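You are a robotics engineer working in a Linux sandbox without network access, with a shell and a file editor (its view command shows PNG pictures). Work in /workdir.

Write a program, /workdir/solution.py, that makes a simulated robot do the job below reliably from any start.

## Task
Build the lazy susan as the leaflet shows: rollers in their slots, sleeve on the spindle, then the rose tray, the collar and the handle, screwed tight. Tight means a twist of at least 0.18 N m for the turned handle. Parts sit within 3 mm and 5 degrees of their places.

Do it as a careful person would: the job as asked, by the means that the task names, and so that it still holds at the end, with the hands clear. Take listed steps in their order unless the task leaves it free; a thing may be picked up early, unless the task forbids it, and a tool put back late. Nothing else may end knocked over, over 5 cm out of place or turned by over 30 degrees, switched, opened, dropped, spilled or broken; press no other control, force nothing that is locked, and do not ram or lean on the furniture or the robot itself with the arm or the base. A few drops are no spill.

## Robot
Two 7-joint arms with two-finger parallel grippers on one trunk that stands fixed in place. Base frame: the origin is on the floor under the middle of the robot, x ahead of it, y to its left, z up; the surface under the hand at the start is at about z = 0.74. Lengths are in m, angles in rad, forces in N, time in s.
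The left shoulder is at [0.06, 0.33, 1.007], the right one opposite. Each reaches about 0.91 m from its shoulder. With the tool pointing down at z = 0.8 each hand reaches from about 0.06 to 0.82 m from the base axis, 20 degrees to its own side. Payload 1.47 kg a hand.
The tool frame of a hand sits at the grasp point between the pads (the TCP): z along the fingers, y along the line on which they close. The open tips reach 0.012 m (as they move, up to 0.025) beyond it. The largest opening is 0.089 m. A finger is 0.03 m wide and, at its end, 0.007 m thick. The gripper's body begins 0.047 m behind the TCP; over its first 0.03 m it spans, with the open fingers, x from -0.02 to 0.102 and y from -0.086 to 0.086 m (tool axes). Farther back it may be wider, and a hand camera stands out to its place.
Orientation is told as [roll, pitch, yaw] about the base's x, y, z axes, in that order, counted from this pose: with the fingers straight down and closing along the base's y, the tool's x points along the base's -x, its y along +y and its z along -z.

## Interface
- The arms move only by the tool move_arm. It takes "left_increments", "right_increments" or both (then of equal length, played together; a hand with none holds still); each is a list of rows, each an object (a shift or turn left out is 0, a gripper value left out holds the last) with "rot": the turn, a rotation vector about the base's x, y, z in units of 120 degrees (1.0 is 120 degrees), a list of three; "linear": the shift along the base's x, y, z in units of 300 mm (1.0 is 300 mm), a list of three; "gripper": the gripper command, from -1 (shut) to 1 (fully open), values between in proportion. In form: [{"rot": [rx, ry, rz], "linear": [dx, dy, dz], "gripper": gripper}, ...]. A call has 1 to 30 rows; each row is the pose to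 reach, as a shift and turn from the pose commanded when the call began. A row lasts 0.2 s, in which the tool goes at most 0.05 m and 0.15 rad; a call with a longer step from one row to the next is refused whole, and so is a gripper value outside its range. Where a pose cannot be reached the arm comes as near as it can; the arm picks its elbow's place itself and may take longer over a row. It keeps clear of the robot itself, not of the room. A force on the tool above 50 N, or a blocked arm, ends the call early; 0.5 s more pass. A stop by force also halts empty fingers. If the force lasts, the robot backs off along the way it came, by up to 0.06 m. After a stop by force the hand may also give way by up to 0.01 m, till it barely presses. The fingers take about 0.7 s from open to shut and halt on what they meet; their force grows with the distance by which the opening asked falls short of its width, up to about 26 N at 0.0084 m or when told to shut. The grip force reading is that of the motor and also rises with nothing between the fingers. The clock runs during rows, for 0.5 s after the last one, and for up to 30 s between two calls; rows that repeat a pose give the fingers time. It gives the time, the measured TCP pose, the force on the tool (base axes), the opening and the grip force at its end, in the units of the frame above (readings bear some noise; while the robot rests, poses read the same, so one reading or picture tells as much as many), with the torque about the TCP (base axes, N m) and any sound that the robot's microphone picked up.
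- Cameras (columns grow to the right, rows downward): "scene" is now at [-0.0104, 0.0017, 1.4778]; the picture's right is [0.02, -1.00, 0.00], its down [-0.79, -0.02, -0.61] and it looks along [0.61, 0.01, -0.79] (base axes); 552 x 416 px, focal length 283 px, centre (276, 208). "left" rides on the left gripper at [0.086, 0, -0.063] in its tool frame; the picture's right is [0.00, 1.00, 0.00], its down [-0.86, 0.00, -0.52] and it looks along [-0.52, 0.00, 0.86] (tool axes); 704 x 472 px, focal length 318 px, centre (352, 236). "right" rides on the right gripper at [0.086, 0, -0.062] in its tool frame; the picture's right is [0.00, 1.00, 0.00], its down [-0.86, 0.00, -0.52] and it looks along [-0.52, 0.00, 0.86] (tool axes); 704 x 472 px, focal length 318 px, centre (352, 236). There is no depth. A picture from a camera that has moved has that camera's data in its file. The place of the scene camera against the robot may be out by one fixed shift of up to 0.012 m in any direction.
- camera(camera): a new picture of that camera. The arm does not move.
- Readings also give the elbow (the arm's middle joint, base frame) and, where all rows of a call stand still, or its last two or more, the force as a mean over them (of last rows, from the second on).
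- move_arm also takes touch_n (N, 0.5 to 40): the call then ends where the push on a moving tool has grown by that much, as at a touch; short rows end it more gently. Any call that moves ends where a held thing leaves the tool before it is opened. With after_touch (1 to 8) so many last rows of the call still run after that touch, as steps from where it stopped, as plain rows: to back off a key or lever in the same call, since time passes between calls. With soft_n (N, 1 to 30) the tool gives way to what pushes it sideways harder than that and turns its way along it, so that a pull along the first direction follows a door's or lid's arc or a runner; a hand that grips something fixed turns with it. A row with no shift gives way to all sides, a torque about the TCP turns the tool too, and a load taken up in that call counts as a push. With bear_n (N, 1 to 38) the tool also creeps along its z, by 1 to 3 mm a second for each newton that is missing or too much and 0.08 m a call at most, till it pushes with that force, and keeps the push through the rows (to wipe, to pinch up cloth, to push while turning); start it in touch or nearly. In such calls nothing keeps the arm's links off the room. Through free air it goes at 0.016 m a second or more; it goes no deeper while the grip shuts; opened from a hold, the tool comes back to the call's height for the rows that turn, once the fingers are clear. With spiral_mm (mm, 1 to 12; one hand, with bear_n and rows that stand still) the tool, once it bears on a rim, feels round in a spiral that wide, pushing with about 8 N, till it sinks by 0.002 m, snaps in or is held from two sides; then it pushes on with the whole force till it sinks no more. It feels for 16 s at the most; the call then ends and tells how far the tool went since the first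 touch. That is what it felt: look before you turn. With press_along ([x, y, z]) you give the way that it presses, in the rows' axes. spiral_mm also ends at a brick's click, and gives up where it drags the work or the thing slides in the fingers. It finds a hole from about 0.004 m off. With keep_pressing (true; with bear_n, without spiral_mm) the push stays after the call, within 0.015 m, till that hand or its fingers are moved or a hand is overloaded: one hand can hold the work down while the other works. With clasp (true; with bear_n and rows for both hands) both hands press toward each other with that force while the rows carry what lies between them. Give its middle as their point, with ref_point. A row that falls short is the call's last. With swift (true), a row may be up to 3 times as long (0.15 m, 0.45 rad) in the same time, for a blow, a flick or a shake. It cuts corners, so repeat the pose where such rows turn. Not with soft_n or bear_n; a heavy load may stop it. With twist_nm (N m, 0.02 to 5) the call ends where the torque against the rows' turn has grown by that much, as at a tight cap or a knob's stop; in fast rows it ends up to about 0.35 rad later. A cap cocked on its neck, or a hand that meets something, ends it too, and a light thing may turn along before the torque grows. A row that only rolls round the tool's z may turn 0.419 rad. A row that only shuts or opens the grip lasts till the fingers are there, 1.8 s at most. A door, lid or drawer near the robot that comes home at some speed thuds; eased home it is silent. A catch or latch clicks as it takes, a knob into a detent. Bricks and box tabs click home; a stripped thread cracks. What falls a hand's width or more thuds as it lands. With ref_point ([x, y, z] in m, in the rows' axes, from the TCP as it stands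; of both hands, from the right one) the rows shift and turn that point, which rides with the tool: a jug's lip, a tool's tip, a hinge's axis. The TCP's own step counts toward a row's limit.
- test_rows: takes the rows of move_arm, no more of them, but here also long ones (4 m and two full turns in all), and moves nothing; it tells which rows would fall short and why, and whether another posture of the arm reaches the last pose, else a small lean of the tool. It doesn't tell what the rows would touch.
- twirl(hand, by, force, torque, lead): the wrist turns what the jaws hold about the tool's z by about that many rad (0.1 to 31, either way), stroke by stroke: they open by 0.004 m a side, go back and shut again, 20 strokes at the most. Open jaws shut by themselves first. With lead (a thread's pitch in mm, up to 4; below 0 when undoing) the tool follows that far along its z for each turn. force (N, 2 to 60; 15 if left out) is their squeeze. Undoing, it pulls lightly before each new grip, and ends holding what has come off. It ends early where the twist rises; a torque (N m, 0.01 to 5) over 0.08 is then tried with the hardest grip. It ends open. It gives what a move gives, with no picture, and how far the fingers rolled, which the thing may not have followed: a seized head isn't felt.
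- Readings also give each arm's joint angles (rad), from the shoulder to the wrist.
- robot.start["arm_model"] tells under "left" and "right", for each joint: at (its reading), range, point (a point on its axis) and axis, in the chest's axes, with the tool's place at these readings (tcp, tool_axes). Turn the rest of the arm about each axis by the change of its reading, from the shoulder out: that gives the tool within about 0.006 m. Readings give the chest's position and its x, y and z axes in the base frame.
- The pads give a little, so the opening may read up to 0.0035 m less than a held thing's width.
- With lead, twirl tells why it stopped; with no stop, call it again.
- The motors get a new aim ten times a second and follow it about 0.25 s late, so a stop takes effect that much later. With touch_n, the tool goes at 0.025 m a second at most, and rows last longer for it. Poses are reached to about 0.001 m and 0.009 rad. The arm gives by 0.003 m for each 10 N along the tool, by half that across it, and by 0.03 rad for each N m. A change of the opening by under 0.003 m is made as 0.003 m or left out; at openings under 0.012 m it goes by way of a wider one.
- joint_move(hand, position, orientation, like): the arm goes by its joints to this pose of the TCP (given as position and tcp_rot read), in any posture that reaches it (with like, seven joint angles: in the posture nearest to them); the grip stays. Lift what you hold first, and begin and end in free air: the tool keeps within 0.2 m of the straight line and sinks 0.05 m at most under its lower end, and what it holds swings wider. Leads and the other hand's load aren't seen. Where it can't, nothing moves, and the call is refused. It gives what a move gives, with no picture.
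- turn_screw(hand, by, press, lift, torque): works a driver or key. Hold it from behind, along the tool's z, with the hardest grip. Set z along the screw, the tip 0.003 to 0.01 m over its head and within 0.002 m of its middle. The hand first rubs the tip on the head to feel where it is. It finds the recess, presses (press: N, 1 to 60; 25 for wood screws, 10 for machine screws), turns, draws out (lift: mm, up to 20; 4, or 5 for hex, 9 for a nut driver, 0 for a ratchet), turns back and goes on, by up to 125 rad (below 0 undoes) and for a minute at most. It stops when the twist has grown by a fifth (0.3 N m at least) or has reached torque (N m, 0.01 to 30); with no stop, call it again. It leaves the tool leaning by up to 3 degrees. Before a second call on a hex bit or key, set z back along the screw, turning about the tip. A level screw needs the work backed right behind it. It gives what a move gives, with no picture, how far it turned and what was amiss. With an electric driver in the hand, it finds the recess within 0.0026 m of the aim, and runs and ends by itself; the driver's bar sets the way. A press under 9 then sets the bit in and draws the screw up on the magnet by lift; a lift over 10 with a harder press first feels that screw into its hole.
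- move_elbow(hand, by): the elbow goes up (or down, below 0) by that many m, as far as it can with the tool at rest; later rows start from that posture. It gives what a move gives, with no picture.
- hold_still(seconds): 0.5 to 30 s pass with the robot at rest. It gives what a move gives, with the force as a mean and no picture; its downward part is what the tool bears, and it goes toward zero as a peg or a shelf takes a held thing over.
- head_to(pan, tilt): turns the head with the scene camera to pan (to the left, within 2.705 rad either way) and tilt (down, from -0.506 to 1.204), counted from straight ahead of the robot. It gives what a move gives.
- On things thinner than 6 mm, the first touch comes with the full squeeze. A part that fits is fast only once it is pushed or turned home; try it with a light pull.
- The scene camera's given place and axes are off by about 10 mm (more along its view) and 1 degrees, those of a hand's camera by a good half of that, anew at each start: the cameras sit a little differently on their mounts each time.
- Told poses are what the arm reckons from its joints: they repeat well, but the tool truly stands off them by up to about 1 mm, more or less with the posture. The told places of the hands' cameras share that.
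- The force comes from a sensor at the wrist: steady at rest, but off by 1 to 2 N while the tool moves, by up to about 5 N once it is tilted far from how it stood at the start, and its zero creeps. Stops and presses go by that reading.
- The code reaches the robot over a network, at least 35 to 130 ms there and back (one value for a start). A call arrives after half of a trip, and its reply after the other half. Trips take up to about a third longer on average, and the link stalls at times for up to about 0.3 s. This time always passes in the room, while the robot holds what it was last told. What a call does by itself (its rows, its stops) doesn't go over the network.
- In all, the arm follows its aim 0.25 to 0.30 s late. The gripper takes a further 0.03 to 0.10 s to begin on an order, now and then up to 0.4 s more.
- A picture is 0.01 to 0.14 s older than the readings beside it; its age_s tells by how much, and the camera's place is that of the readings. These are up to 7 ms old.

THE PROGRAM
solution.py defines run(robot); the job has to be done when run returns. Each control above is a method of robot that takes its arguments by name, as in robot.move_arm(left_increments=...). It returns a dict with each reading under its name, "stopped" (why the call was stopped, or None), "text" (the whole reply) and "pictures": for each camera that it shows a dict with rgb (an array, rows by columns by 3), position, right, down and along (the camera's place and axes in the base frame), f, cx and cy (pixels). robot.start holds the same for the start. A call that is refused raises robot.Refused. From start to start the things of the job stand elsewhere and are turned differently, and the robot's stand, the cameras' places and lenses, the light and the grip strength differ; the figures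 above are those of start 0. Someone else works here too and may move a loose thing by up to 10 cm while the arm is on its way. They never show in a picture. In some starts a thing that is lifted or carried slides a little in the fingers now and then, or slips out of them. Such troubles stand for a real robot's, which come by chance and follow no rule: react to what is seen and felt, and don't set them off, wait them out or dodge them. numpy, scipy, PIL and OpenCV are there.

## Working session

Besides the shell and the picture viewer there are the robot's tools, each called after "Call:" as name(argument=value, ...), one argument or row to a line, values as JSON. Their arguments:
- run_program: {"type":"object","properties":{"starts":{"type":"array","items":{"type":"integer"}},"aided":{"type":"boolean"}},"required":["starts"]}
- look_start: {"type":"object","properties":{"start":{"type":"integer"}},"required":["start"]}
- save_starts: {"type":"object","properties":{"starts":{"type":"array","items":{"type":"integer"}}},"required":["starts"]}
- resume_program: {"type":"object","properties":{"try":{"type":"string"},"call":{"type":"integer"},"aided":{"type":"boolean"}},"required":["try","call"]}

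Start 0 reads:
time_s: 0.0
left_position: [0.4499, 0.1097, 1.0192]
left_tcp_rot: [0.0, 0.0, 0.002]
left_force: [0.0, 0.0, 0.0]
left_torque: [0.0, 0.0, 0.0]
left_opening: 0.0889
left_grip_force: 0.0
left_joint angles: [0.569, -0.101, -0.052, 2.002, -0.007, 1.241, -2.62]
left_elbow: [0.08, 0.3201, 1.304]
right_position: [0.4965, -0.2748, 0.9911]
right_tcp_rot: [-0.002, 0.0, 0.002]
right_force: [0.0, 0.0, 0.0]
right_torque: [0.0, 0.0, 0.0]
right_opening: 0.0889
right_grip_force: 0.0
right_joint angles: [1.398, -0.319, -1.154, 2.087, -0.314, 1.204, -2.763]
right_elbow: [0.0949, -0.4092, 1.292]
chest position: [-0.0, 0.0001, 1.0071]
chest axes: [[1.0, 0.0004, 0.0], [-0.0004, 1.0, 0.0], [0.0, 0.0, 1.0]]
head pan, tilt: [0.019, 0.911]
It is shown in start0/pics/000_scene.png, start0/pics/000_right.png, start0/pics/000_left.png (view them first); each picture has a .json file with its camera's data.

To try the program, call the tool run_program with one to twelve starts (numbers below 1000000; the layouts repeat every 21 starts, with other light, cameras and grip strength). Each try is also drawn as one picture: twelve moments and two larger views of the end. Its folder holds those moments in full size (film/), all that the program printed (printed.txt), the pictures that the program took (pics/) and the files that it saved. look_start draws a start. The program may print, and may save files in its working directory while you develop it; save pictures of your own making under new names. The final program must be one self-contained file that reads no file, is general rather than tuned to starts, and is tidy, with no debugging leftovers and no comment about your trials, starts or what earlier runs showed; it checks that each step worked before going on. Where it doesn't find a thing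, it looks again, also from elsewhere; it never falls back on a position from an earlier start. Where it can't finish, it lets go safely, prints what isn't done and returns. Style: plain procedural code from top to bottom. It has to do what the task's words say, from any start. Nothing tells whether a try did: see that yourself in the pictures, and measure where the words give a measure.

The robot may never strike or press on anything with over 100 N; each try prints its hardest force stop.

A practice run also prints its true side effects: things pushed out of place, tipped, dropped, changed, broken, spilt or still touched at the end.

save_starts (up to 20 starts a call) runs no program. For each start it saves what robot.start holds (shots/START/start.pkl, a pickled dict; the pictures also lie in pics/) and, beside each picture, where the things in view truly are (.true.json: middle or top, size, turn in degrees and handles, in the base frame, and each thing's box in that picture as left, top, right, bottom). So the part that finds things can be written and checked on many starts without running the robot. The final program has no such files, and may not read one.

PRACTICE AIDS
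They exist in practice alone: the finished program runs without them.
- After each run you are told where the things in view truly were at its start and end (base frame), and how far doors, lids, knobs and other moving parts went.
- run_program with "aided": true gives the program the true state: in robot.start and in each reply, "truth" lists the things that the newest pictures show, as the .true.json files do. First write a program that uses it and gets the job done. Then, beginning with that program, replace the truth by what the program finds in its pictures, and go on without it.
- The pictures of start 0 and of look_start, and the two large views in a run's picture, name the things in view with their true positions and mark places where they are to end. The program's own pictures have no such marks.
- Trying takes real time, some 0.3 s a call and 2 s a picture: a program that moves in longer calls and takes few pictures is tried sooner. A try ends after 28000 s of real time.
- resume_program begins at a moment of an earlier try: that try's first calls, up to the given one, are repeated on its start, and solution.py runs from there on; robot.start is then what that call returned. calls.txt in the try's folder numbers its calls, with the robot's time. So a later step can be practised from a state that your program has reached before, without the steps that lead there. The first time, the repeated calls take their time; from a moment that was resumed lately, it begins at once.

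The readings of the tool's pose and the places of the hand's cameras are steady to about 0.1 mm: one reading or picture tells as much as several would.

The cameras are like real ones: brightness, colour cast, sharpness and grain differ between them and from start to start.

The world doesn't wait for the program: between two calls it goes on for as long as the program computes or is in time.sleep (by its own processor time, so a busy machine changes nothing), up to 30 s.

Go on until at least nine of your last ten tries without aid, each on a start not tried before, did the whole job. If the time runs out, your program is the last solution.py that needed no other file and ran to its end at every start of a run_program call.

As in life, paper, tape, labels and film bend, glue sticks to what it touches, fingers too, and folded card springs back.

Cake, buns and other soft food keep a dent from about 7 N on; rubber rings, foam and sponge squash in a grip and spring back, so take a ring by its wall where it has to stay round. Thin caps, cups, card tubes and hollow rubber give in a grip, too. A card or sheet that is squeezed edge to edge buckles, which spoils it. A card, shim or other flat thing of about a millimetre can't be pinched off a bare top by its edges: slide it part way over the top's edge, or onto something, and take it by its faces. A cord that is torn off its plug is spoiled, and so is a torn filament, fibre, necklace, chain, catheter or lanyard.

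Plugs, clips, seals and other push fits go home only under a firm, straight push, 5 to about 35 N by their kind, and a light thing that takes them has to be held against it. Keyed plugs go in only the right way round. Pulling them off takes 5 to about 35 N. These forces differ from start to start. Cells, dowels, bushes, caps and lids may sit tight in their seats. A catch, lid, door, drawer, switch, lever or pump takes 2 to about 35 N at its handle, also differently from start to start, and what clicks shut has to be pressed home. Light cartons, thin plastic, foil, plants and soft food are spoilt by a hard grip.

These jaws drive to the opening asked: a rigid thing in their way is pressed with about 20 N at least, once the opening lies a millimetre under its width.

```bash
cd /workdir; ls -laR . | head -60; cat start0/pics/*.json
```

```text
.:
total 16
drwxr-xr-x  4 agent agent 4096 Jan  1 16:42 .
drwxr-xr-x 22 root  root  4096 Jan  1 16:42 ..
drwxr-xr-x  2 agent agent 4096 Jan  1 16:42 pics
drwxr-xr-x  3 agent agent 4096 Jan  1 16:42 start0

./pics:
total 8
drwxr-xr-x 2 agent agent 4096 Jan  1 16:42 .
drwxr-xr-x 4 agent agent 4096 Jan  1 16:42 ..

./start0:
total 12
drwxr-xr-x 3 agent agent 4096 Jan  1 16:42 .
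drwxr-xr-x 4 agent agent 4096 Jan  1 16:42 ..
drwxr-xr-x 2 agent agent 4096 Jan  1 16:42 pics

./start0/pics:
total 1092
drwxr-xr-x 2 agent agent   4096 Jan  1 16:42 .
drwxr-xr-x 3 agent agent   4096 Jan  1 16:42 ..
-rw-r--r-- 1 agent agent    194 Jan  1  1970 000_left.json
-rw-r--r-- 1 agent agent 381952 Jan  1  1970 000_left.png
-rw-r--r-- 1 agent agent    197 Jan  1  1970 000_right.json
-rw-r--r-- 1 agent agent 428389 Jan  1  1970 000_right.png
-rw-r--r-- 1 agent agent    198 Jan  1  1970 000_scene.json
-rw-r--r-- 1 agent agent 281421 Jan  1  1970 000_scene.png
{"position": [0.3629, 0.1102, 1.0819], "right": [-0.0031, 1.0, 0.0014], "down": [0.8559, 0.0018, 0.5173], "along": [0.5173, 0.0028, -0.8559], "f": 318.5, "cx": 352.0, "cy": 236.0, "age_s": 0.02}{"position": [0.4098, -0.2749, 1.0535], "right": [-0.0018, 1.0, -0.0003], "down": [0.8557, 0.0017, 0.5174], "along": [0.5174, 0.0006, -0.8557], "f": 318.5, "cx": 352.0, "cy": 236.0, "age_s": 0.039}{"position": [-0.0104, 0.0017, 1.4778], "right": [0.0191, -0.9998, 0.0], "down": [-0.7896, -0.0151, -0.6134], "along": [0.6133, 0.0117, -0.7897], "f": 282.7, "cx": 276.0, "cy": 208.0, "age_s": 0.04}
```

View /workdir/start0/pics/000_scene.png

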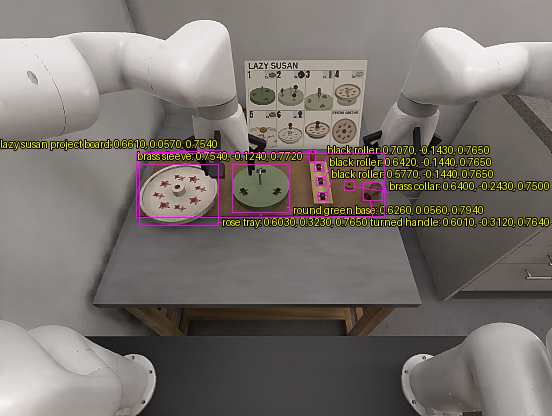

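View /workdir/start0/pics/000_right.png

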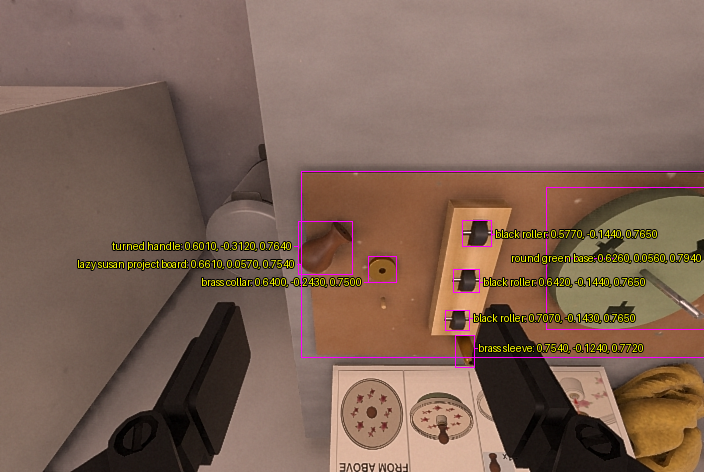

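View /workdir/start0/pics/000_left.png

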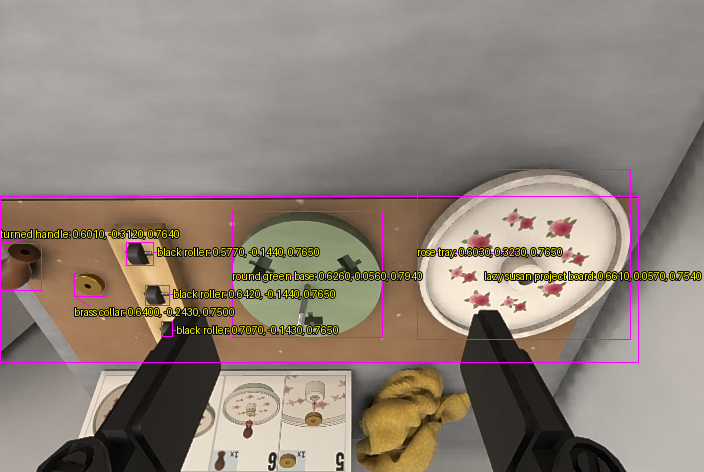

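Call:
save_starts(
  starts=[0,1,2,3,4,5,6,7,8,9,10,11,12,13,14,15,16,17,18,19],
)

```text
shots/0: start.pkl, pics/000_scene.true.json, pics/000_right.true.json, pics/000_left.true.json
shots/1: start.pkl, pics/000_scene.true.json, pics/000_right.true.json, pics/000_left.true.json
shots/2: start.pkl, pics/000_scene.true.json, pics/000_right.true.json, pics/000_left.true.json
shots/3: start.pkl, pics/000_scene.true.json, pics/000_right.true.json, pics/000_left.true.json
shots/4: start.pkl, pics/000_scene.true.json, pics/000_right.true.json, pics/000_left.true.json
shots/5: start.pkl, pics/000_scene.true.json, pics/000_right.true.json, pics/000_left.true.json
shots/6: start.pkl, pics/000_scene.true.json, pics/000_right.true.json, pics/000_left.true.json
shots/7: start.pkl, pics/000_scene.true.json, pics/000_right.true.json, pics/000_left.true.json
shots/8: start.pkl, pics/000_scene.true.json, pics/000_right.true.json, pics/000_left.true.json
shots/9: start.pkl, pics/000_scene.true.json, pics/000_right.true.json, pics/000_left.true.json
shots/10: start.pkl, pics/000_scene.true.json, pics/000_right.true.json, pics/000_left.true.json
shots/11: start.pkl, pics/000_scene.true.json, pics/000_right.true.json, pics/000_left.true.json
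shots/12: start.pkl, pics/000_scene.true.json, pics/000_right.true.json, pics/000_left.true.json
shots/13: start.pkl, pics/000_scene.true.json, pics/000_right.true.json, pics/000_left.true.json
shots/14: start.pkl, pics/000_scene.true.json, pics/000_right.true.json, pics/000_left.true.json
shots/15: start.pkl, pics/000_scene.true.json, pics/000_right.true.json, pics/000_left.true.json
shots/16: start.pkl, pics/000_scene.true.json, pics/000_right.true.json, pics/000_left.true.json
shots/17: start.pkl, pics/000_scene.true.json, pics/000_right.true.json, pics/000_left.true.json
shots/18: start.pkl, pics/000_scene.true.json, pics/000_right.true.json, pics/000_left.true.json
shots/19: start.pkl, pics/000_scene.true.json, pics/000_right.true.json, pics/000_left.true.json
```

```bash
cd /workdir; nproc; free -g; python3 -c "import cv2,scipy,numpy,sys;print(cv2.__version__,scipy.__version__,numpy.__version__,sys.version)"; pip list 2>/dev/null
```

```text
2
               total        used        free      shared  buff/cache   available
Mem:               3           0           3           0           0           3
Swap:              0           0           0
4.12.0 1.16.1 2.3.5 3.13.15 (main, Aug  5 2026, 12:25:43) [GCC 15.3.0]
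```

```bash
cd /workdir; ls shots/0 shots/0/pics; cat shots/0/pics/000_scene.true.json; echo; python3 -c "
import pickle
s=pickle.load(open('shots/0/start.pkl','rb'))
for k,v in s.items():
    if k=='pictures':
        for c,p in v.items(): print(c,{a:(b if a!='rgb' else b.shape) for a,b in p.items()})
    else: print(k,repr(v))
"
```

```text
shots/0:
pics
start.pkl

shots/0/pics:
000_left.json
000_left.png
000_left.true.json
000_right.json
000_right.png
000_right.true.json
000_scene.json
000_scene.png
000_scene.true.json
{"time_s": 0.0, "things": [{"name": "round green base", "centre": [0.626, 0.056, 0.794], "size": [0.19, 0.19, 0.096], "yaw": -90.0, "tilt": 0, "foot_top_z": [0.746, 0.841], "box": [232, 164, 289, 212]}, {"name": "black roller", "centre": [0.577, -0.144, 0.765], "size": [0.03, 0.03, 0.03], "yaw": -180.0, "tilt": 90, "foot_top_z": [0.748, 0.783], "box": [318, 192, 327, 200]}, {"name": "black roller", "centre": [0.642, -0.144, 0.765], "size": [0.03, 0.03, 0.03], "yaw": -180.0, "tilt": 90, "foot_top_z": [0.748, 0.783], "box": [316, 177, 325, 185]}, {"name": "black roller", "centre": [0.707, -0.143, 0.765], "size": [0.03, 0.03, 0.03], "yaw": -180.0, "tilt": 90, "foot_top_z": [0.748, 0.783], "box": [314, 163, 323, 171]}, {"name": "brass sleeve", "centre": [0.754, -0.124, 0.772], "size": [0.018, 0.017, 0.052], "yaw": 97.0, "tilt": 0, "foot_top_z": [0.746, 0.797], "box": [309, 150, 315, 162]}, {"name": "rose tray", "centre": [0.603, 0.323, 0.765], "size": [0.25, 0.25, 0.038], "yaw": -168.0, "tilt": 0, "foot_top_z": [0.746, 0.784], "box": [139, 164, 218, 225]}, {"name": "brass collar", "centre": [0.64, -0.243, 0.75], "size": [0.034, 0.034, 0.008], "yaw": 127.0, "tilt": 0, "foot_top_z": [0.746, 0.754], "box": [344, 181, 354, 190]}, {"name": "turned handle", "centre":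 [0.601, -0.312, 0.764], "size": [0.04, 0.04, 0.062], "yaw": 134.0, "tilt": 84, "foot_top_z": [0.741, 0.788], "box": [363, 182, 382, 200]}, {"name": "lazy susan project board", "centre": [0.661, 0.057, 0.754], "size": [0.78, 0.29, 0.028], "yaw": -90.0, "tilt": 0, "foot_top_z": [0.74, 0.768], "box": [136, 153, 384, 217]}]}
stopped None
text 'time_s: 0.0\nleft_position: [0.4499, 0.1097, 1.0192]\nleft_tcp_rot: [0.0, 0.0, 0.002]\nleft_force: [0.0, 0.0, 0.0]\nleft_torque: [0.0, 0.0, 0.0]\nleft_opening: 0.0889\nleft_grip_force: 0.0\nleft_joint angles: [0.569, -0.101, -0.052, 2.002, -0.007, 1.241, -2.62]\nleft_elbow: [0.08, 0.3201, 1.304]\nright_position: [0.4965, -0.2748, 0.9911]\nright_tcp_rot: [-0.002, 0.0, 0.002]\nright_force: [0.0, 0.0, 0.0]\nright_torque: [0.0, 0.0, 0.0]\nright_opening: 0.0889\nright_grip_force: 0.0\nright_joint angles: [1.398, -0.319, -1.154, 2.087, -0.314, 1.204, -2.763]\nright_elbow: [0.0949, -0.4092, 1.292]\nchest position: [-0.0, 0.0001, 1.0071]\nchest axes: [[1.0, 0.0004, 0.0], [-0.0004, 1.0, 0.0], [0.0, 0.0, 1.0]]\nhead pan, tilt: [0.019, 0.911]'
time_s 0.0
left_position [0.4499, 0.1097, 1.0192]
left_tcp_rot [0.0, 0.0, 0.002]
left_force [0.0, 0.0, 0.0]
left_torque [0.0, 0.0, 0.0]
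left_opening 0.0889
left_grip_force 0.0
left_joint angles [0.569, -0.101, -0.052, 2.002, -0.007, 1.241, -2.62]
left_elbow [0.08, 0.3201, 1.304]
right_position [0.4965, -0.2748, 0.9911]
right_tcp_rot [-0.002, 0.0, 0.002]
right_force [0.0, 0.0, 0.0]
right_torque [0.0, 0.0, 0.0]
right_opening 0.0889
right_grip_force 0.0
right_joint angles [1.398, -0.319, -1.154, 2.087, -0.314, 1.204, -2.763]
right_elbow [0.0949, -0.4092, 1.292]
chest position [-0.0, 0.0001, 1.0071]
chest axes [[1.0, 0.0004, 0.0], [-0.0004, 1.0, 0.0], [0.0, 0.0, 1.0]]
head pan, tilt [0.019, 0.911]
scene {'position': array([-0.0104,  0.0017,  1.4778]), 'right': array([ 0.0191, -0.9998,  0.    ]), 'down': array([-0.7896, -0.0151, -0.6134]), 'along': array([ 0.6133,  0.0117, -0.7897]), 'f': 282.7, 'cx': 276.0, 'cy': 208.0, 'age_s': 0.04, 'rgb': (416, 552, 3)}
right {'position': array([ 0.4098, -0.2749,  1.0535]), 'right': array([-1.8e-03,  1.0e+00, -3.0e-04]), 'down': array([0.8557, 0.0017, 0.5174]), 'along': array([ 5.174e-01,  6.000e-04, -8.557e-01]), 'f': 318.5, 'cx': 352.0, 'cy': 236.0, 'age_s': 0.039, 'rgb': (472, 704, 3)}
left {'position': array([0.3629, 0.1102, 1.0819]), 'right': array([-0.0031,  1.    ,  0.0014]), 'down': array([0.8559, 0.0018, 0.5173]), 'along': array([ 0.5173,  0.0028, -0.8559]), 'f': 318.5, 'cx': 352.0, 'cy': 236.0, 'age_s': 0.02, 'rgb': (472, 704, 3)}
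arm_model {'left': {'at': [0.56985, -0.10071, -0.05236, 2.00207, -0.00611, 1.24023, -2.61974], 'range': [[-3.05433, 3.05433], [-2.02458, 2.05949], [-3.05433, 3.05433], [-0.05236, 3.15905], [-3.05433, 3.05433], [-1.65806, 3.10669], [-3.05433, 3.05433]], 'point': [[0.06, 0.33, 0.0], [0.06, 0.33, 0.0], [0.0352, 0.3459, 0.2915], [0.0806, 0.3201, 0.2968], [0.3839, 0.1471, 0.2589], [0.3839, 0.1471, 0.2589], [0.4499, 0.1094, 0.1619]], 'axis': [[0.0, 0.0, -1.0], [0.5395, 0.842, 0.0], [0.0847, -0.0543, -0.9949], [0.4949, 0.869, -0.0053], [-0.8211, 0.4696, 0.3246], [0.4966, 0.868, 0.0006], [-0.0003, -0.0005, 1.0]], 'slides': [False, False, False, False, False, False, False], 'tcp': [0.4499, 0.1095, 0.0121], 'tool_axes': [[-1.0, -0.0022, -0.0003], [-0.0022, 1.0, 0.0005], [0.0003, 0.0005, -1.0]]}, 'right': {'at': [1.39853, -0.31905, -1.15419, 2.08724, -0.31346, 1.20393, -2.76303], 'range': [[-3.05433, 3.05433], [-2.02458, 2.05949], [-3.05433, 3.05433], [-0.05236, 3.15905], [-3.05433, 3.05433], [-1.65806, 3.10669], [-3.05433, 3.05433]], 'point': [[0.06, -0.33, 0.0], [0.06, -0.33, 0.0], [0.0442, -0.4205, 0.2782], [0.095, -0.4089, 0.2849], [0.4254, -0.3029, 0.231], [0.4254, -0.3029, 0.231], [0.4961, -0.2749, 0.134]], 'axis': [[0.0, 0.0, 1.0], [-0.9852, 0.1715, 0.0], [-0.0538, -0.309, 0.9495], [-0.2498, 0.9248, 0.2868], [0.8673, 0.3454, -0.3585], [-0.3704, 0.9289, -0.0011], [0.0006, -0.001, -1.0]], 'slides': [False, False, False, False, False, False, False], 'tcp': [0.4962, -0.275, -0.0158], 'tool_axes': [[-1.0, -0.0009, -0.0006], [-0.0009, 1.0, -0.001], [0.0006, -0.001, -1.0]]}}
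```

```bash
cd /workdir; mkdir -p v; python3 -c "
from PIL import Image
for k in range(2):
    W=Image.new('RGB',(3*660,4*360))
    for i in range(12):
        n=k*12+i
        if n>19: break
        im=Image.open(f'shots/{n}/pics/000_scene.png').crop((110,50,440,230)).resize((660,360),Image.LANCZOS)
        W.paste(im,((i%3)*660,(i//3)*360))
    W.save(f'v/m{k}.png')
"
```

```text
(no output)
```

View /workdir/v/m0.png

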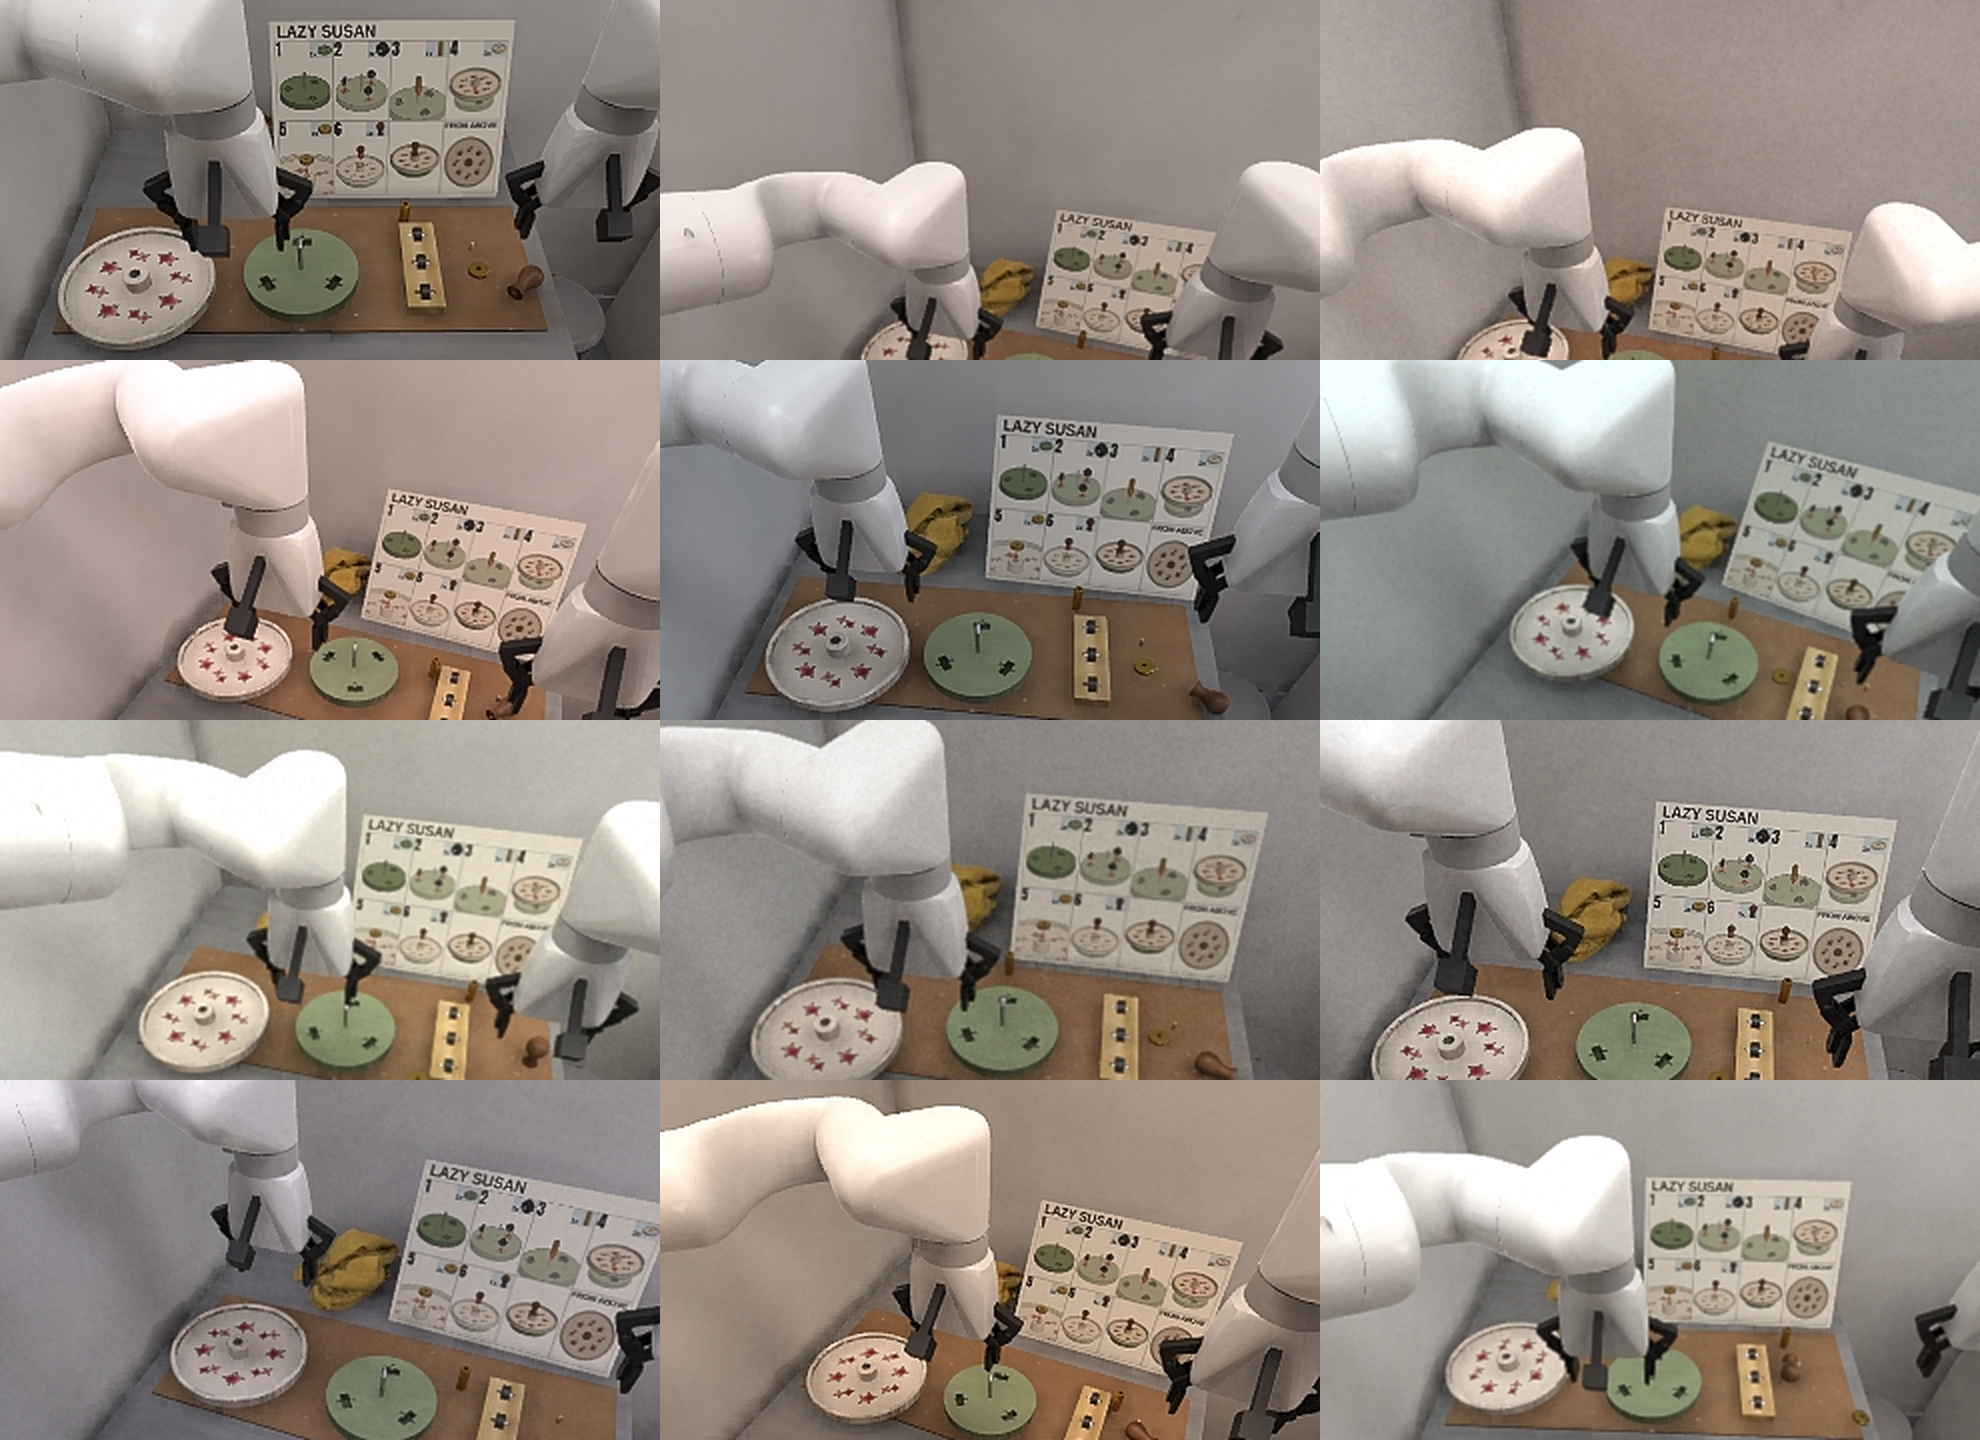

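View /workdir/v/m1.png

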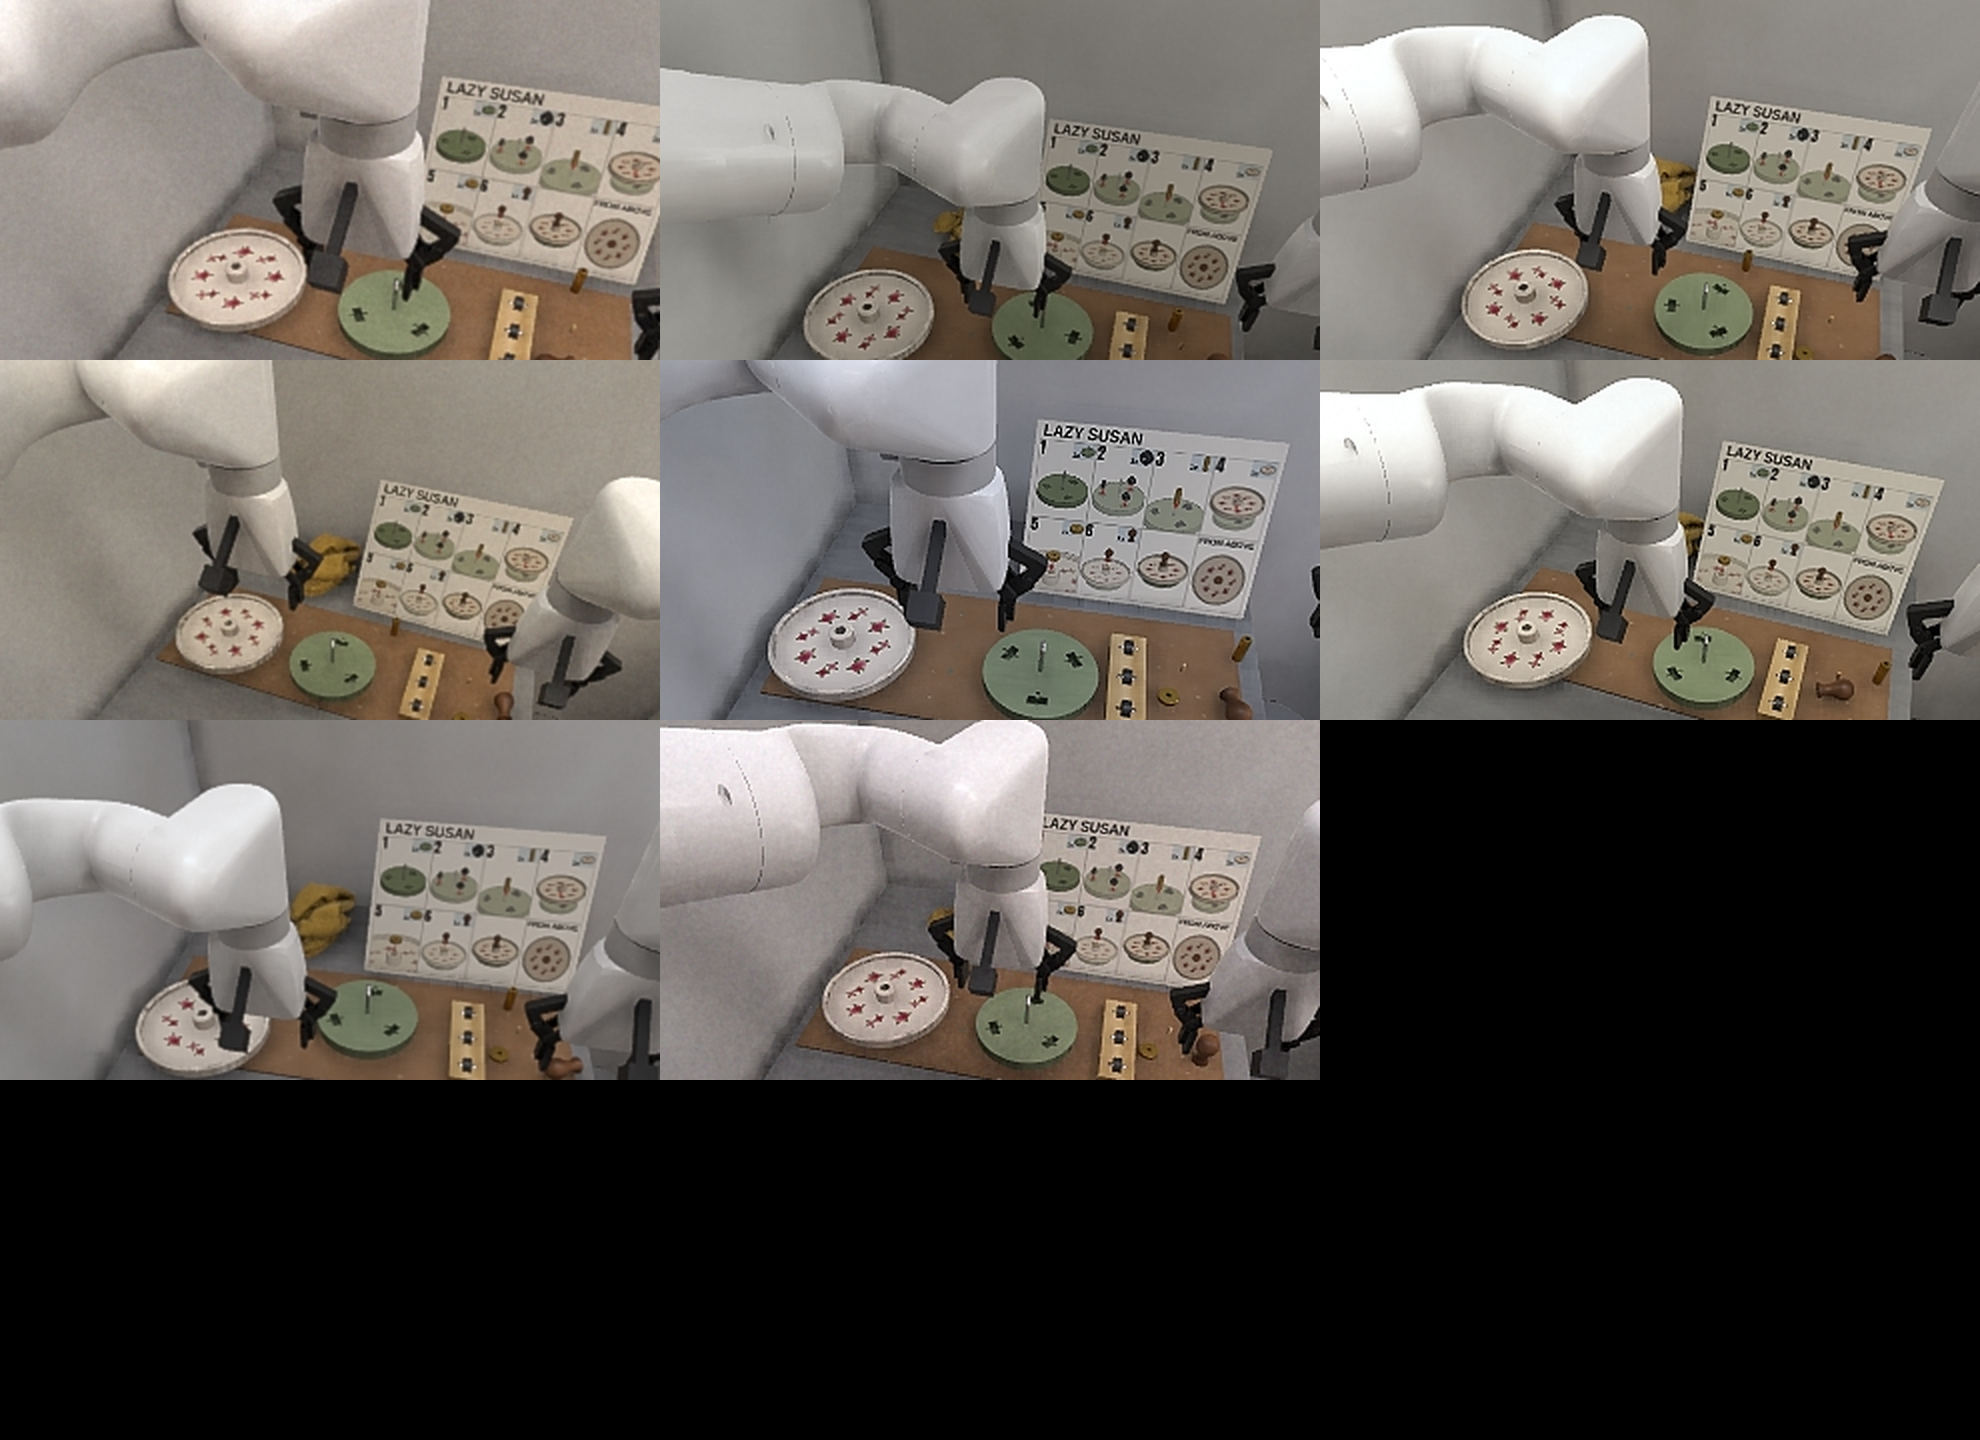

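```bash
cd /workdir; python3 -c "
import json,pickle
for n in range(20):
    s=pickle.load(open(f'shots/{n}/start.pkl','rb'))
    print('---',n,s['left_position'],s['right_position'],s['left_tcp_rot'],s['right_tcp_rot'],s['head pan, tilt'], s['pictures']['left']['f'])
    seen={}
    for c in ['scene','left','right']:
        for t in json.load(open(f'shots/{n}/pics/000_{c}.true.json'))['things']:
            seen[(t['name'],tuple(t['centre']))]=t
    print(' | '.join(f\"{t['name'].split()[-1]} {t['centre']} y{t['yaw']:.0f} t{t['tilt']}\"+(str(t['size']) if n<3 else '') for t in seen.values()))
"
```

```text
--- 0 [0.4499, 0.1097, 1.0192] [0.4965, -0.2748, 0.9911] [0.0, 0.0, 0.002] [-0.002, 0.0, 0.002] [0.019, 0.911] 318.5
base [0.626, 0.056, 0.794] y-90 t0[0.19, 0.19, 0.096] | roller [0.577, -0.144, 0.765] y-180 t90[0.03, 0.03, 0.03] | roller [0.642, -0.144, 0.765] y-180 t90[0.03, 0.03, 0.03] | roller [0.707, -0.143, 0.765] y-180 t90[0.03, 0.03, 0.03] | sleeve [0.754, -0.124, 0.772] y97 t0[0.018, 0.017, 0.052] | tray [0.603, 0.323, 0.765] y-168 t0[0.25, 0.25, 0.038] | collar [0.64, -0.243, 0.75] y127 t0[0.034, 0.034, 0.008] | handle [0.601, -0.312, 0.764] y134 t84[0.04, 0.04, 0.062] | board [0.661, 0.057, 0.754] y-90 t0[0.78, 0.29, 0.028]
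--- 1 [0.41, 0.2151, 1.0242] [0.441, -0.1388, 1.0513] [0.0, 0.0, 0.002] [-0.001, 0.002, 0.002] [0.262, 0.744] 318.5
base [0.573, 0.099, 0.794] y-90 t0[0.19, 0.19, 0.096] | roller [0.523, -0.101, 0.765] y180 t90[0.03, 0.03, 0.03] | roller [0.588, -0.101, 0.765] y180 t90[0.03, 0.03, 0.03] | roller [0.653, -0.101, 0.765] y180 t90[0.03, 0.03, 0.03] | sleeve [0.742, 0.009, 0.772] y-11 t0[0.018, 0.017, 0.052] | tray [0.589, 0.385, 0.765] y-133 t0[0.25, 0.25, 0.038] | collar [0.545, -0.05, 0.75] y-2 t0[0.034, 0.034, 0.008] | handle [0.547, -0.296, 0.76] y-37 t91[0.04, 0.04, 0.062] | board [0.608, 0.099, 0.754] y-90 t0[0.78, 0.29, 0.028]
--- 2 [0.3979, 0.2364, 1.063] [0.4458, -0.1244, 1.0041] [0.0, 0.0, 0.0] [0.0, 0.0, 0.0] [0.265, 0.709] 318.5
base [0.584, 0.215, 0.794] y-9 t0[0.19, 0.19, 0.096] | roller [0.522, 0.007, 0.765] y-178 t90[0.03, 0.03, 0.03] | roller [0.587, 0.009, 0.765] y-178 t90[0.03, 0.03, 0.03] | roller [0.652, 0.011, 0.765] y-178 t90[0.03, 0.03, 0.03] | sleeve [0.7, 0.058, 0.772] y115 t0[0.018, 0.017, 0.052] | tray [0.586, 0.504, 0.765] y179 t0[0.25, 0.25, 0.038] | collar [0.524, 0.063, 0.75] y1 t0[0.034, 0.034, 0.008] | handle [0.465, 0.059, 0.764] y86 t84[0.04, 0.04, 0.062] | board [0.601, 0.209, 0.754] y-88 t0[0.78, 0.29, 0.028]
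--- 3 [0.3948, 0.2402, 1.0861] [0.3797, -0.0987, 1.0798] [0.0, -0.001, 0.0] [0.0, -0.002, 0.002] [0.328, 0.843] 318.5
base [0.655, 0.214, 0.794] y-11 t0 | roller [0.565, 0.005, 0.765] y-180 t90 | roller [0.63, 0.005, 0.765] y-180 t90 | roller [0.695, 0.005, 0.765] y-180 t90 | sleeve [0.706, 0.05, 0.772] y15 t0 | tray [0.611, 0.475, 0.765] y-3 t0 | collar [0.581, -0.063, 0.75] y-72 t0 | handle [0.645, -0.1, 0.764] y137 t84 | board [0.65, 0.205, 0.754] y-90 t0
--- 4 [0.4787, 0.2282, 1.0014] [0.4125, -0.209, 1.0784] [0.0, 0.0, 0.002] [-0.002, 0.0, 0.002] [0.122, 0.92] 318.5
base [0.573, 0.11, 0.794] y-89 t0 | roller [0.528, -0.091, 0.765] y-179 t90 | roller [0.593, -0.09, 0.765] y-179 t90 | roller [0.658, -0.089, 0.765] y-179 t90 | sleeve [0.726, -0.062, 0.772] y80 t0 | tray [0.556, 0.358, 0.765] y6 t0 | collar [0.591, -0.185, 0.75] y-104 t0 | handle [0.528, -0.289, 0.76] y-125 t91 | board [0.608, 0.11, 0.754] y-89 t0
--- 5 [0.4024, 0.2279, 1.0327] [0.3785, -0.1021, 1.0685] [0.0, 0.002, -0.001] [0.002, -0.002, 0.0] [0.4, 0.927] 318.5
base [0.565, 0.155, 0.794] y-90 t0 | roller [0.515, -0.045, 0.765] y-180 t90 | roller [0.58, -0.045, 0.765] y-180 t90 | roller [0.645, -0.045, 0.765] y-180 t90 | sleeve [0.713, 0.151, 0.772] y68 t0 | tray [0.533, 0.437, 0.765] y-178 t0 | collar [0.594, 0.015, 0.75] y89 t0 | handle [0.538, -0.133, 0.764] y-168 t84 | board [0.6, 0.155, 0.754] y-90 t0
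--- 6 [0.4351, 0.1578, 1.0081] [0.4402, -0.1416, 0.9909] [0.0, 0.0, 0.002] [0.0, 0.0, 0.002] [0.239, 0.883] 318.5
base [0.576, 0.143, 0.794] y-89 t0 | roller [0.529, -0.057, 0.765] y-179 t90 | roller [0.594, -0.057, 0.765] y-179 t90 | roller [0.659, -0.056, 0.765] y-179 t90 | sleeve [0.725, -0.087, 0.772] y14 t0 | tray [0.54, 0.419, 0.765] y-167 t0 | collar [0.497, -0.008, 0.75] y157 t0 | handle [0.591, -0.207, 0.777] y91 t0 | board [0.611, 0.144, 0.754] y-89 t0
--- 7 [0.4305, 0.1694, 1.0223] [0.4446, -0.6738, 1.0395] [0.0, 0.0, 0.0] [0.0, 0.0, 0.0] [0.175, 0.86] 318.5
base [0.615, 0.105, 0.794] y-90 t0 | roller [0.565, -0.095, 0.765] y-180 t90 | roller [0.63, -0.095, 0.765] y-180 t90 | roller [0.695, -0.095, 0.765] y-180 t90 | sleeve [0.769, 0.116, 0.772] y35 t0 | tray [0.557, 0.397, 0.765] y2 t0 | collar [0.653, -0.163, 0.75] y-18 t0 | handle [0.592, -0.248, 0.764] y-112 t84 | board [0.65, 0.105, 0.754] y-90 t0
--- 8 [0.4156, 0.2042, 1.0804] [0.3511, -0.1732, 1.0992] [0.002, 0.0, 0.002] [0.0, -0.002, 0.002] [0.136, 0.86] 318.5
base [0.615, 0.105, 0.794] y-90 t0 | roller [0.565, -0.095, 0.765] y-180 t90 | roller [0.63, -0.095, 0.765] y-180 t90 | roller [0.695, -0.095, 0.765] y-180 t90 | sleeve [0.777, -0.147, 0.772] y-14 t0 | tray [0.564, 0.401, 0.765] y-168 t0 | collar [0.572, -0.04, 0.75] y-41 t0 | handle [0.539, -0.313, 0.755] y-62 t66 | board [0.65, 0.105, 0.754] y-90 t0
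--- 9 [0.544, 0.3108, 1.0189] [0.428, -0.1778, 1.0792] [0.0, 0.0, 0.002] [0.0, -0.003, 0.0] [0.337, 0.867] 318.5Traceback (most recent call last):
  File "<string>", line 10, in <module>
    print(' | '.join(f"{t['name'].split()[-1]} {t['centre']} y{t['yaw']:.0f} t{t['tilt']}"+(str(t['size']) if n<3 else '') for t in seen.values()))
          ~~~~~~~~~~^^^^^^^^^^^^^^^^^^^^^^^^^^^^^^^^^^^^^^^^^^^^^^^^^^^^^^^^^^^^^^^^^^^^^^^^^^^^^^^^^^^^^^^^^^^^^^^^^^^^^^^^^^^^^^^^^^^^^^^^^^^^^^
  File "<string>", line 10, in <genexpr>
    print(' | '.join(f"{t['name'].split()[-1]} {t['centre']} y{t['yaw']:.0f} t{t['tilt']}"+(str(t['size']) if n<3 else '') for t in seen.values()))
                                                               ~^^^^^^^
KeyError: 'yaw'
```

```bash
cd /workdir; python3 -c "
import json,pickle
for n in range(9,20):
    s=pickle.load(open(f'shots/{n}/start.pkl','rb'))
    print('---',n,s['left_position'],s['right_position'],s['head pan, tilt'], s['pictures']['left']['f'], s['pictures']['scene']['f'])
    seen={}
    for c in ['scene','left','right']:
        for t in json.load(open(f'shots/{n}/pics/000_{c}.true.json'))['things']:
            if 'yaw' not in t: print(t); continue
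            seen[(t['name'],tuple(t['centre']))]=t
    print(' | '.join(f\"{t['name'].split()[-1]} {t['centre']} y{t['yaw']:.0f} t{t['tilt']}\" for t in seen.values()))
"
```

```text
--- 9 [0.544, 0.3108, 1.0189] [0.428, -0.1778, 1.0792] [0.337, 0.867] 318.5 273.7
{'name': 'yellow t-shirt', 'centre': [0.889, 0.307, 0.775], 'corners': [[0.774, 0.337, 0.743], [0.94, 0.221, 0.799], [0.986, 0.304, 0.771], [0.871, 0.429, 0.745]], 'top_z': 0.843, 'own_corners': [[0.913, 0.247, 0.741], [0.866, 0.297, 0.741], [0.899, 0.412, 0.741], [0.928, 0.331, 0.741]], 'lies_open': 0.17, 'neck': [0.91, 0.322, 0.817], 'box': [257, 124, 310, 165]}
{'name': 'yellow t-shirt', 'centre': [0.889, 0.307, 0.775], 'corners': [[0.774, 0.337, 0.743], [0.94, 0.221, 0.799], [0.986, 0.304, 0.771], [0.871, 0.429, 0.745]], 'top_z': 0.843, 'own_corners': [[0.913, 0.247, 0.741], [0.866, 0.297, 0.741], [0.899, 0.412, 0.741], [0.928, 0.331, 0.741]], 'lies_open': 0.17, 'neck': [0.91, 0.322, 0.817], 'box': [289, 305, 425, 437]}
{'name': 'yellow t-shirt', 'centre': [0.889, 0.307, 0.775], 'corners': [[0.774, 0.337, 0.743], [0.94, 0.221, 0.799], [0.986, 0.304, 0.771], [0.871, 0.429, 0.745]], 'top_z': 0.843, 'own_corners': [[0.913, 0.247, 0.741], [0.866, 0.297, 0.741], [0.899, 0.412, 0.741], [0.928, 0.331, 0.741]], 'lies_open': 0.17, 'neck': [0.91, 0.322, 0.817], 'box': [566, 325, 667, 428]}
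base [0.574, 0.149, 0.794] y-90 t0 | roller [0.524, -0.051, 0.765] y180 t90 | roller [0.589, -0.051, 0.765] y180 t90 | roller [0.654, -0.051, 0.765] y180 t90 | sleeve [0.659, 0.024, 0.772] y-84 t0 | tray [0.598, 0.429, 0.765] y-119 t0 | collar [0.568, -0.131, 0.75] y-80 t0 | handle [0.542, -0.208, 0.764] y162 t84 | board [0.609, 0.149, 0.754] y-90 t0
--- 10 [0.3955, 0.2404, 1.0585] [0.3823, -0.0856, 1.0939] [0.379, 0.845] 318.5 231.6
base [0.565, 0.255, 0.794] y-90 t0 | roller [0.515, 0.055, 0.765] y180 t90 | roller [0.58, 0.055, 0.765] y180 t90 | roller [0.645, 0.055, 0.765] y180 t90 | sleeve [0.655, 0.01, 0.772] y5 t0 | tray [0.53, 0.523, 0.765] y75 t0 | collar [0.594, -0.139, 0.749] y-48 t18 | handle [0.593, -0.05, 0.764] y-111 t84 | board [0.6, 0.255, 0.754] y-90 t0
--- 11 [0.4529, 0.0912, 1.0093] [0.4622, -0.3565, 1.0296] [0.054, 0.833] 318.5 245.1
base [0.667, 0.051, 0.794] y-90 t0 | roller [0.618, -0.149, 0.765] y180 t90 | roller [0.683, -0.149, 0.765] y180 t90 | roller [0.748, -0.149, 0.765] y180 t90 | sleeve [0.797, -0.222, 0.772] y142 t0 | tray [0.706, 0.35, 0.765] y-67 t0 | collar [0.604, -0.343, 0.749] y-166 t19 | handle [0.713, -0.223, 0.764] y-8 t84 | board [0.702, 0.051, 0.754] y-90 t0
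--- 12 [0.3624, 0.1482, 1.0965] [0.4226, -0.1894, 1.0185] [0.332, 0.855] 318.5 278.5
base [0.618, 0.164, 0.794] y-89 t0 | roller [0.571, -0.036, 0.765] y-179 t90 | roller [0.636, -0.036, 0.765] y-179 t90 | roller [0.701, -0.035, 0.765] y-179 t90 | sleeve [0.789, -0.128, 0.772] y135 t0 | tray [0.613, 0.459, 0.765] y62 t0 | collar [0.5, 0.004, 0.748] y-61 t13 | handle [0.589, -0.104, 0.764] y-62 t84
--- 13 [0.4417, 0.1388, 0.9961] [0.4852, -0.2232, 1.0029] [0.276, 0.852] 318.5 246.8
base [0.599, 0.104, 0.794] y52 t0 | roller [0.522, -0.057, 0.765] y180 t90 | roller [0.587, -0.057, 0.765] y180 t90 | roller [0.652, -0.057, 0.765] y180 t90 | sleeve [0.683, -0.136, 0.772] y-73 t0 | tray [0.545, 0.438, 0.765] y-69 t0 | collar [0.531, -0.152, 0.75] y90 t0 | handle [0.581, -0.207, 0.777] y90 t0 | board [0.607, 0.143, 0.754] y-90 t0
--- 14 [0.4153, 0.2044, 1.0363] [0.4376, -0.1507, 1.0456] [0.302, 0.894] 318.5 240.0
base [0.574, 0.111, 0.794] y10 t0 | roller [0.516, -0.038, 0.765] y-179 t90 | roller [0.581, -0.036, 0.765] y-179 t90 | roller [0.646, -0.035, 0.765] y-179 t90 | sleeve [0.725, 0.053, 0.772] y-60 t0 | tray [0.509, 0.462, 0.765] y3 t0 | collar [0.538, -0.09, 0.75] y-44 t0 | handle [0.538, -0.237, 0.762] y-164 t76 | board [0.596, 0.164, 0.754] y-89 t0
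--- 15 [0.386, 0.2554, 1.0991] [0.4446, -0.1279, 0.9984] [0.354, 0.89] 318.5 207.5
base [0.566, 0.215, 0.794] y-90 t0 | roller [0.517, 0.015, 0.765] y-180 t90 | roller [0.582, 0.015, 0.765] y-180 t90 | roller [0.647, 0.015, 0.765] y-180 t90 | sleeve [0.719, 0.112, 0.772] y49 t0 | tray [0.581, 0.479, 0.765] y173 t0 | collar [0.527, -0.08, 0.75] y90 t0 | handle [0.58, -0.156, 0.764] y-171 t84 | board [0.601, 0.215, 0.754] y-90 t0
--- 16 [0.37, 0.1288, 1.0815] [0.4932, -0.3176, 1.0154] [0.195, 0.883] 318.5 278.0
base [0.567, 0.049, 0.794] y93 t0 | roller [0.517, -0.093, 0.765] y-180 t90 | roller [0.582, -0.092, 0.765] y-180 t90 | roller [0.647, -0.092, 0.765] y-180 t90 | sleeve [0.679, -0.28, 0.772] y-158 t0 | tray [0.577, 0.396, 0.765] y-92 t0 | collar [0.569, -0.162, 0.75] y-80 t0 | handle [0.555, -0.263, 0.764] y14 t84 | board [0.601, 0.108, 0.754] y-90 t0
--- 17 [0.4163, 0.2022, 1.0268] [0.4321, -0.1661, 1.0619] [0.363, 0.873] 318.5 254.5
base [0.613, 0.16, 0.794] y-72 t0 | roller [0.566, 0.01, 0.765] y-179 t90 | roller [0.631, 0.011, 0.765] y-179 t90 | roller [0.696, 0.011, 0.765] y-179 t90 | sleeve [0.698, -0.155, 0.772] y-4 t0 | tray [0.568, 0.508, 0.765] y132 t0 | collar [0.578, -0.146, 0.75] y-154 t0 | handle [0.636, -0.082, 0.764] y107 t84 | board [0.649, 0.211, 0.754] y-89 t0
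--- 18 [0.4246, 0.185, 1.0038] [0.4241, -0.1855, 1.0224] [0.187, 0.836] 318.5 261.6
base [0.709, 0.093, 0.794] y-95 t0 | roller [0.615, -0.095, 0.765] y-180 t90 | roller [0.68, -0.095, 0.765] y-180 t90 | roller [0.745, -0.095, 0.765] y-180 t90 | sleeve [0.795, -0.174, 0.772] y-143 t0 | tray [0.641, 0.394, 0.765] y7 t0 | collar [0.666, -0.154, 0.75] y48 t0 | handle [0.642, -0.256, 0.764] y-64 t84 | board [0.7, 0.105, 0.754] y-90 t0
--- 19 [0.4508, 0.1049, 1.0383] [0.4281, -0.176, 1.0083] [0.223, 0.85] 318.5 249.2
base [0.629, 0.091, 0.794] y144 t0 | roller [0.566, -0.081, 0.765] y-180 t90 | roller [0.631, -0.081, 0.765] y-180 t90 | roller [0.696, -0.081, 0.765] y-180 t90 | sleeve [0.722, -0.236, 0.772] y-135 t0 | tray [0.648, 0.377, 0.765] y90 t0 | collar [0.625, -0.138, 0.75] y-6 t0 | handle [0.626, -0.231, 0.777] y90 t0 | board [0.65, 0.119, 0.754] y-90 t0
```

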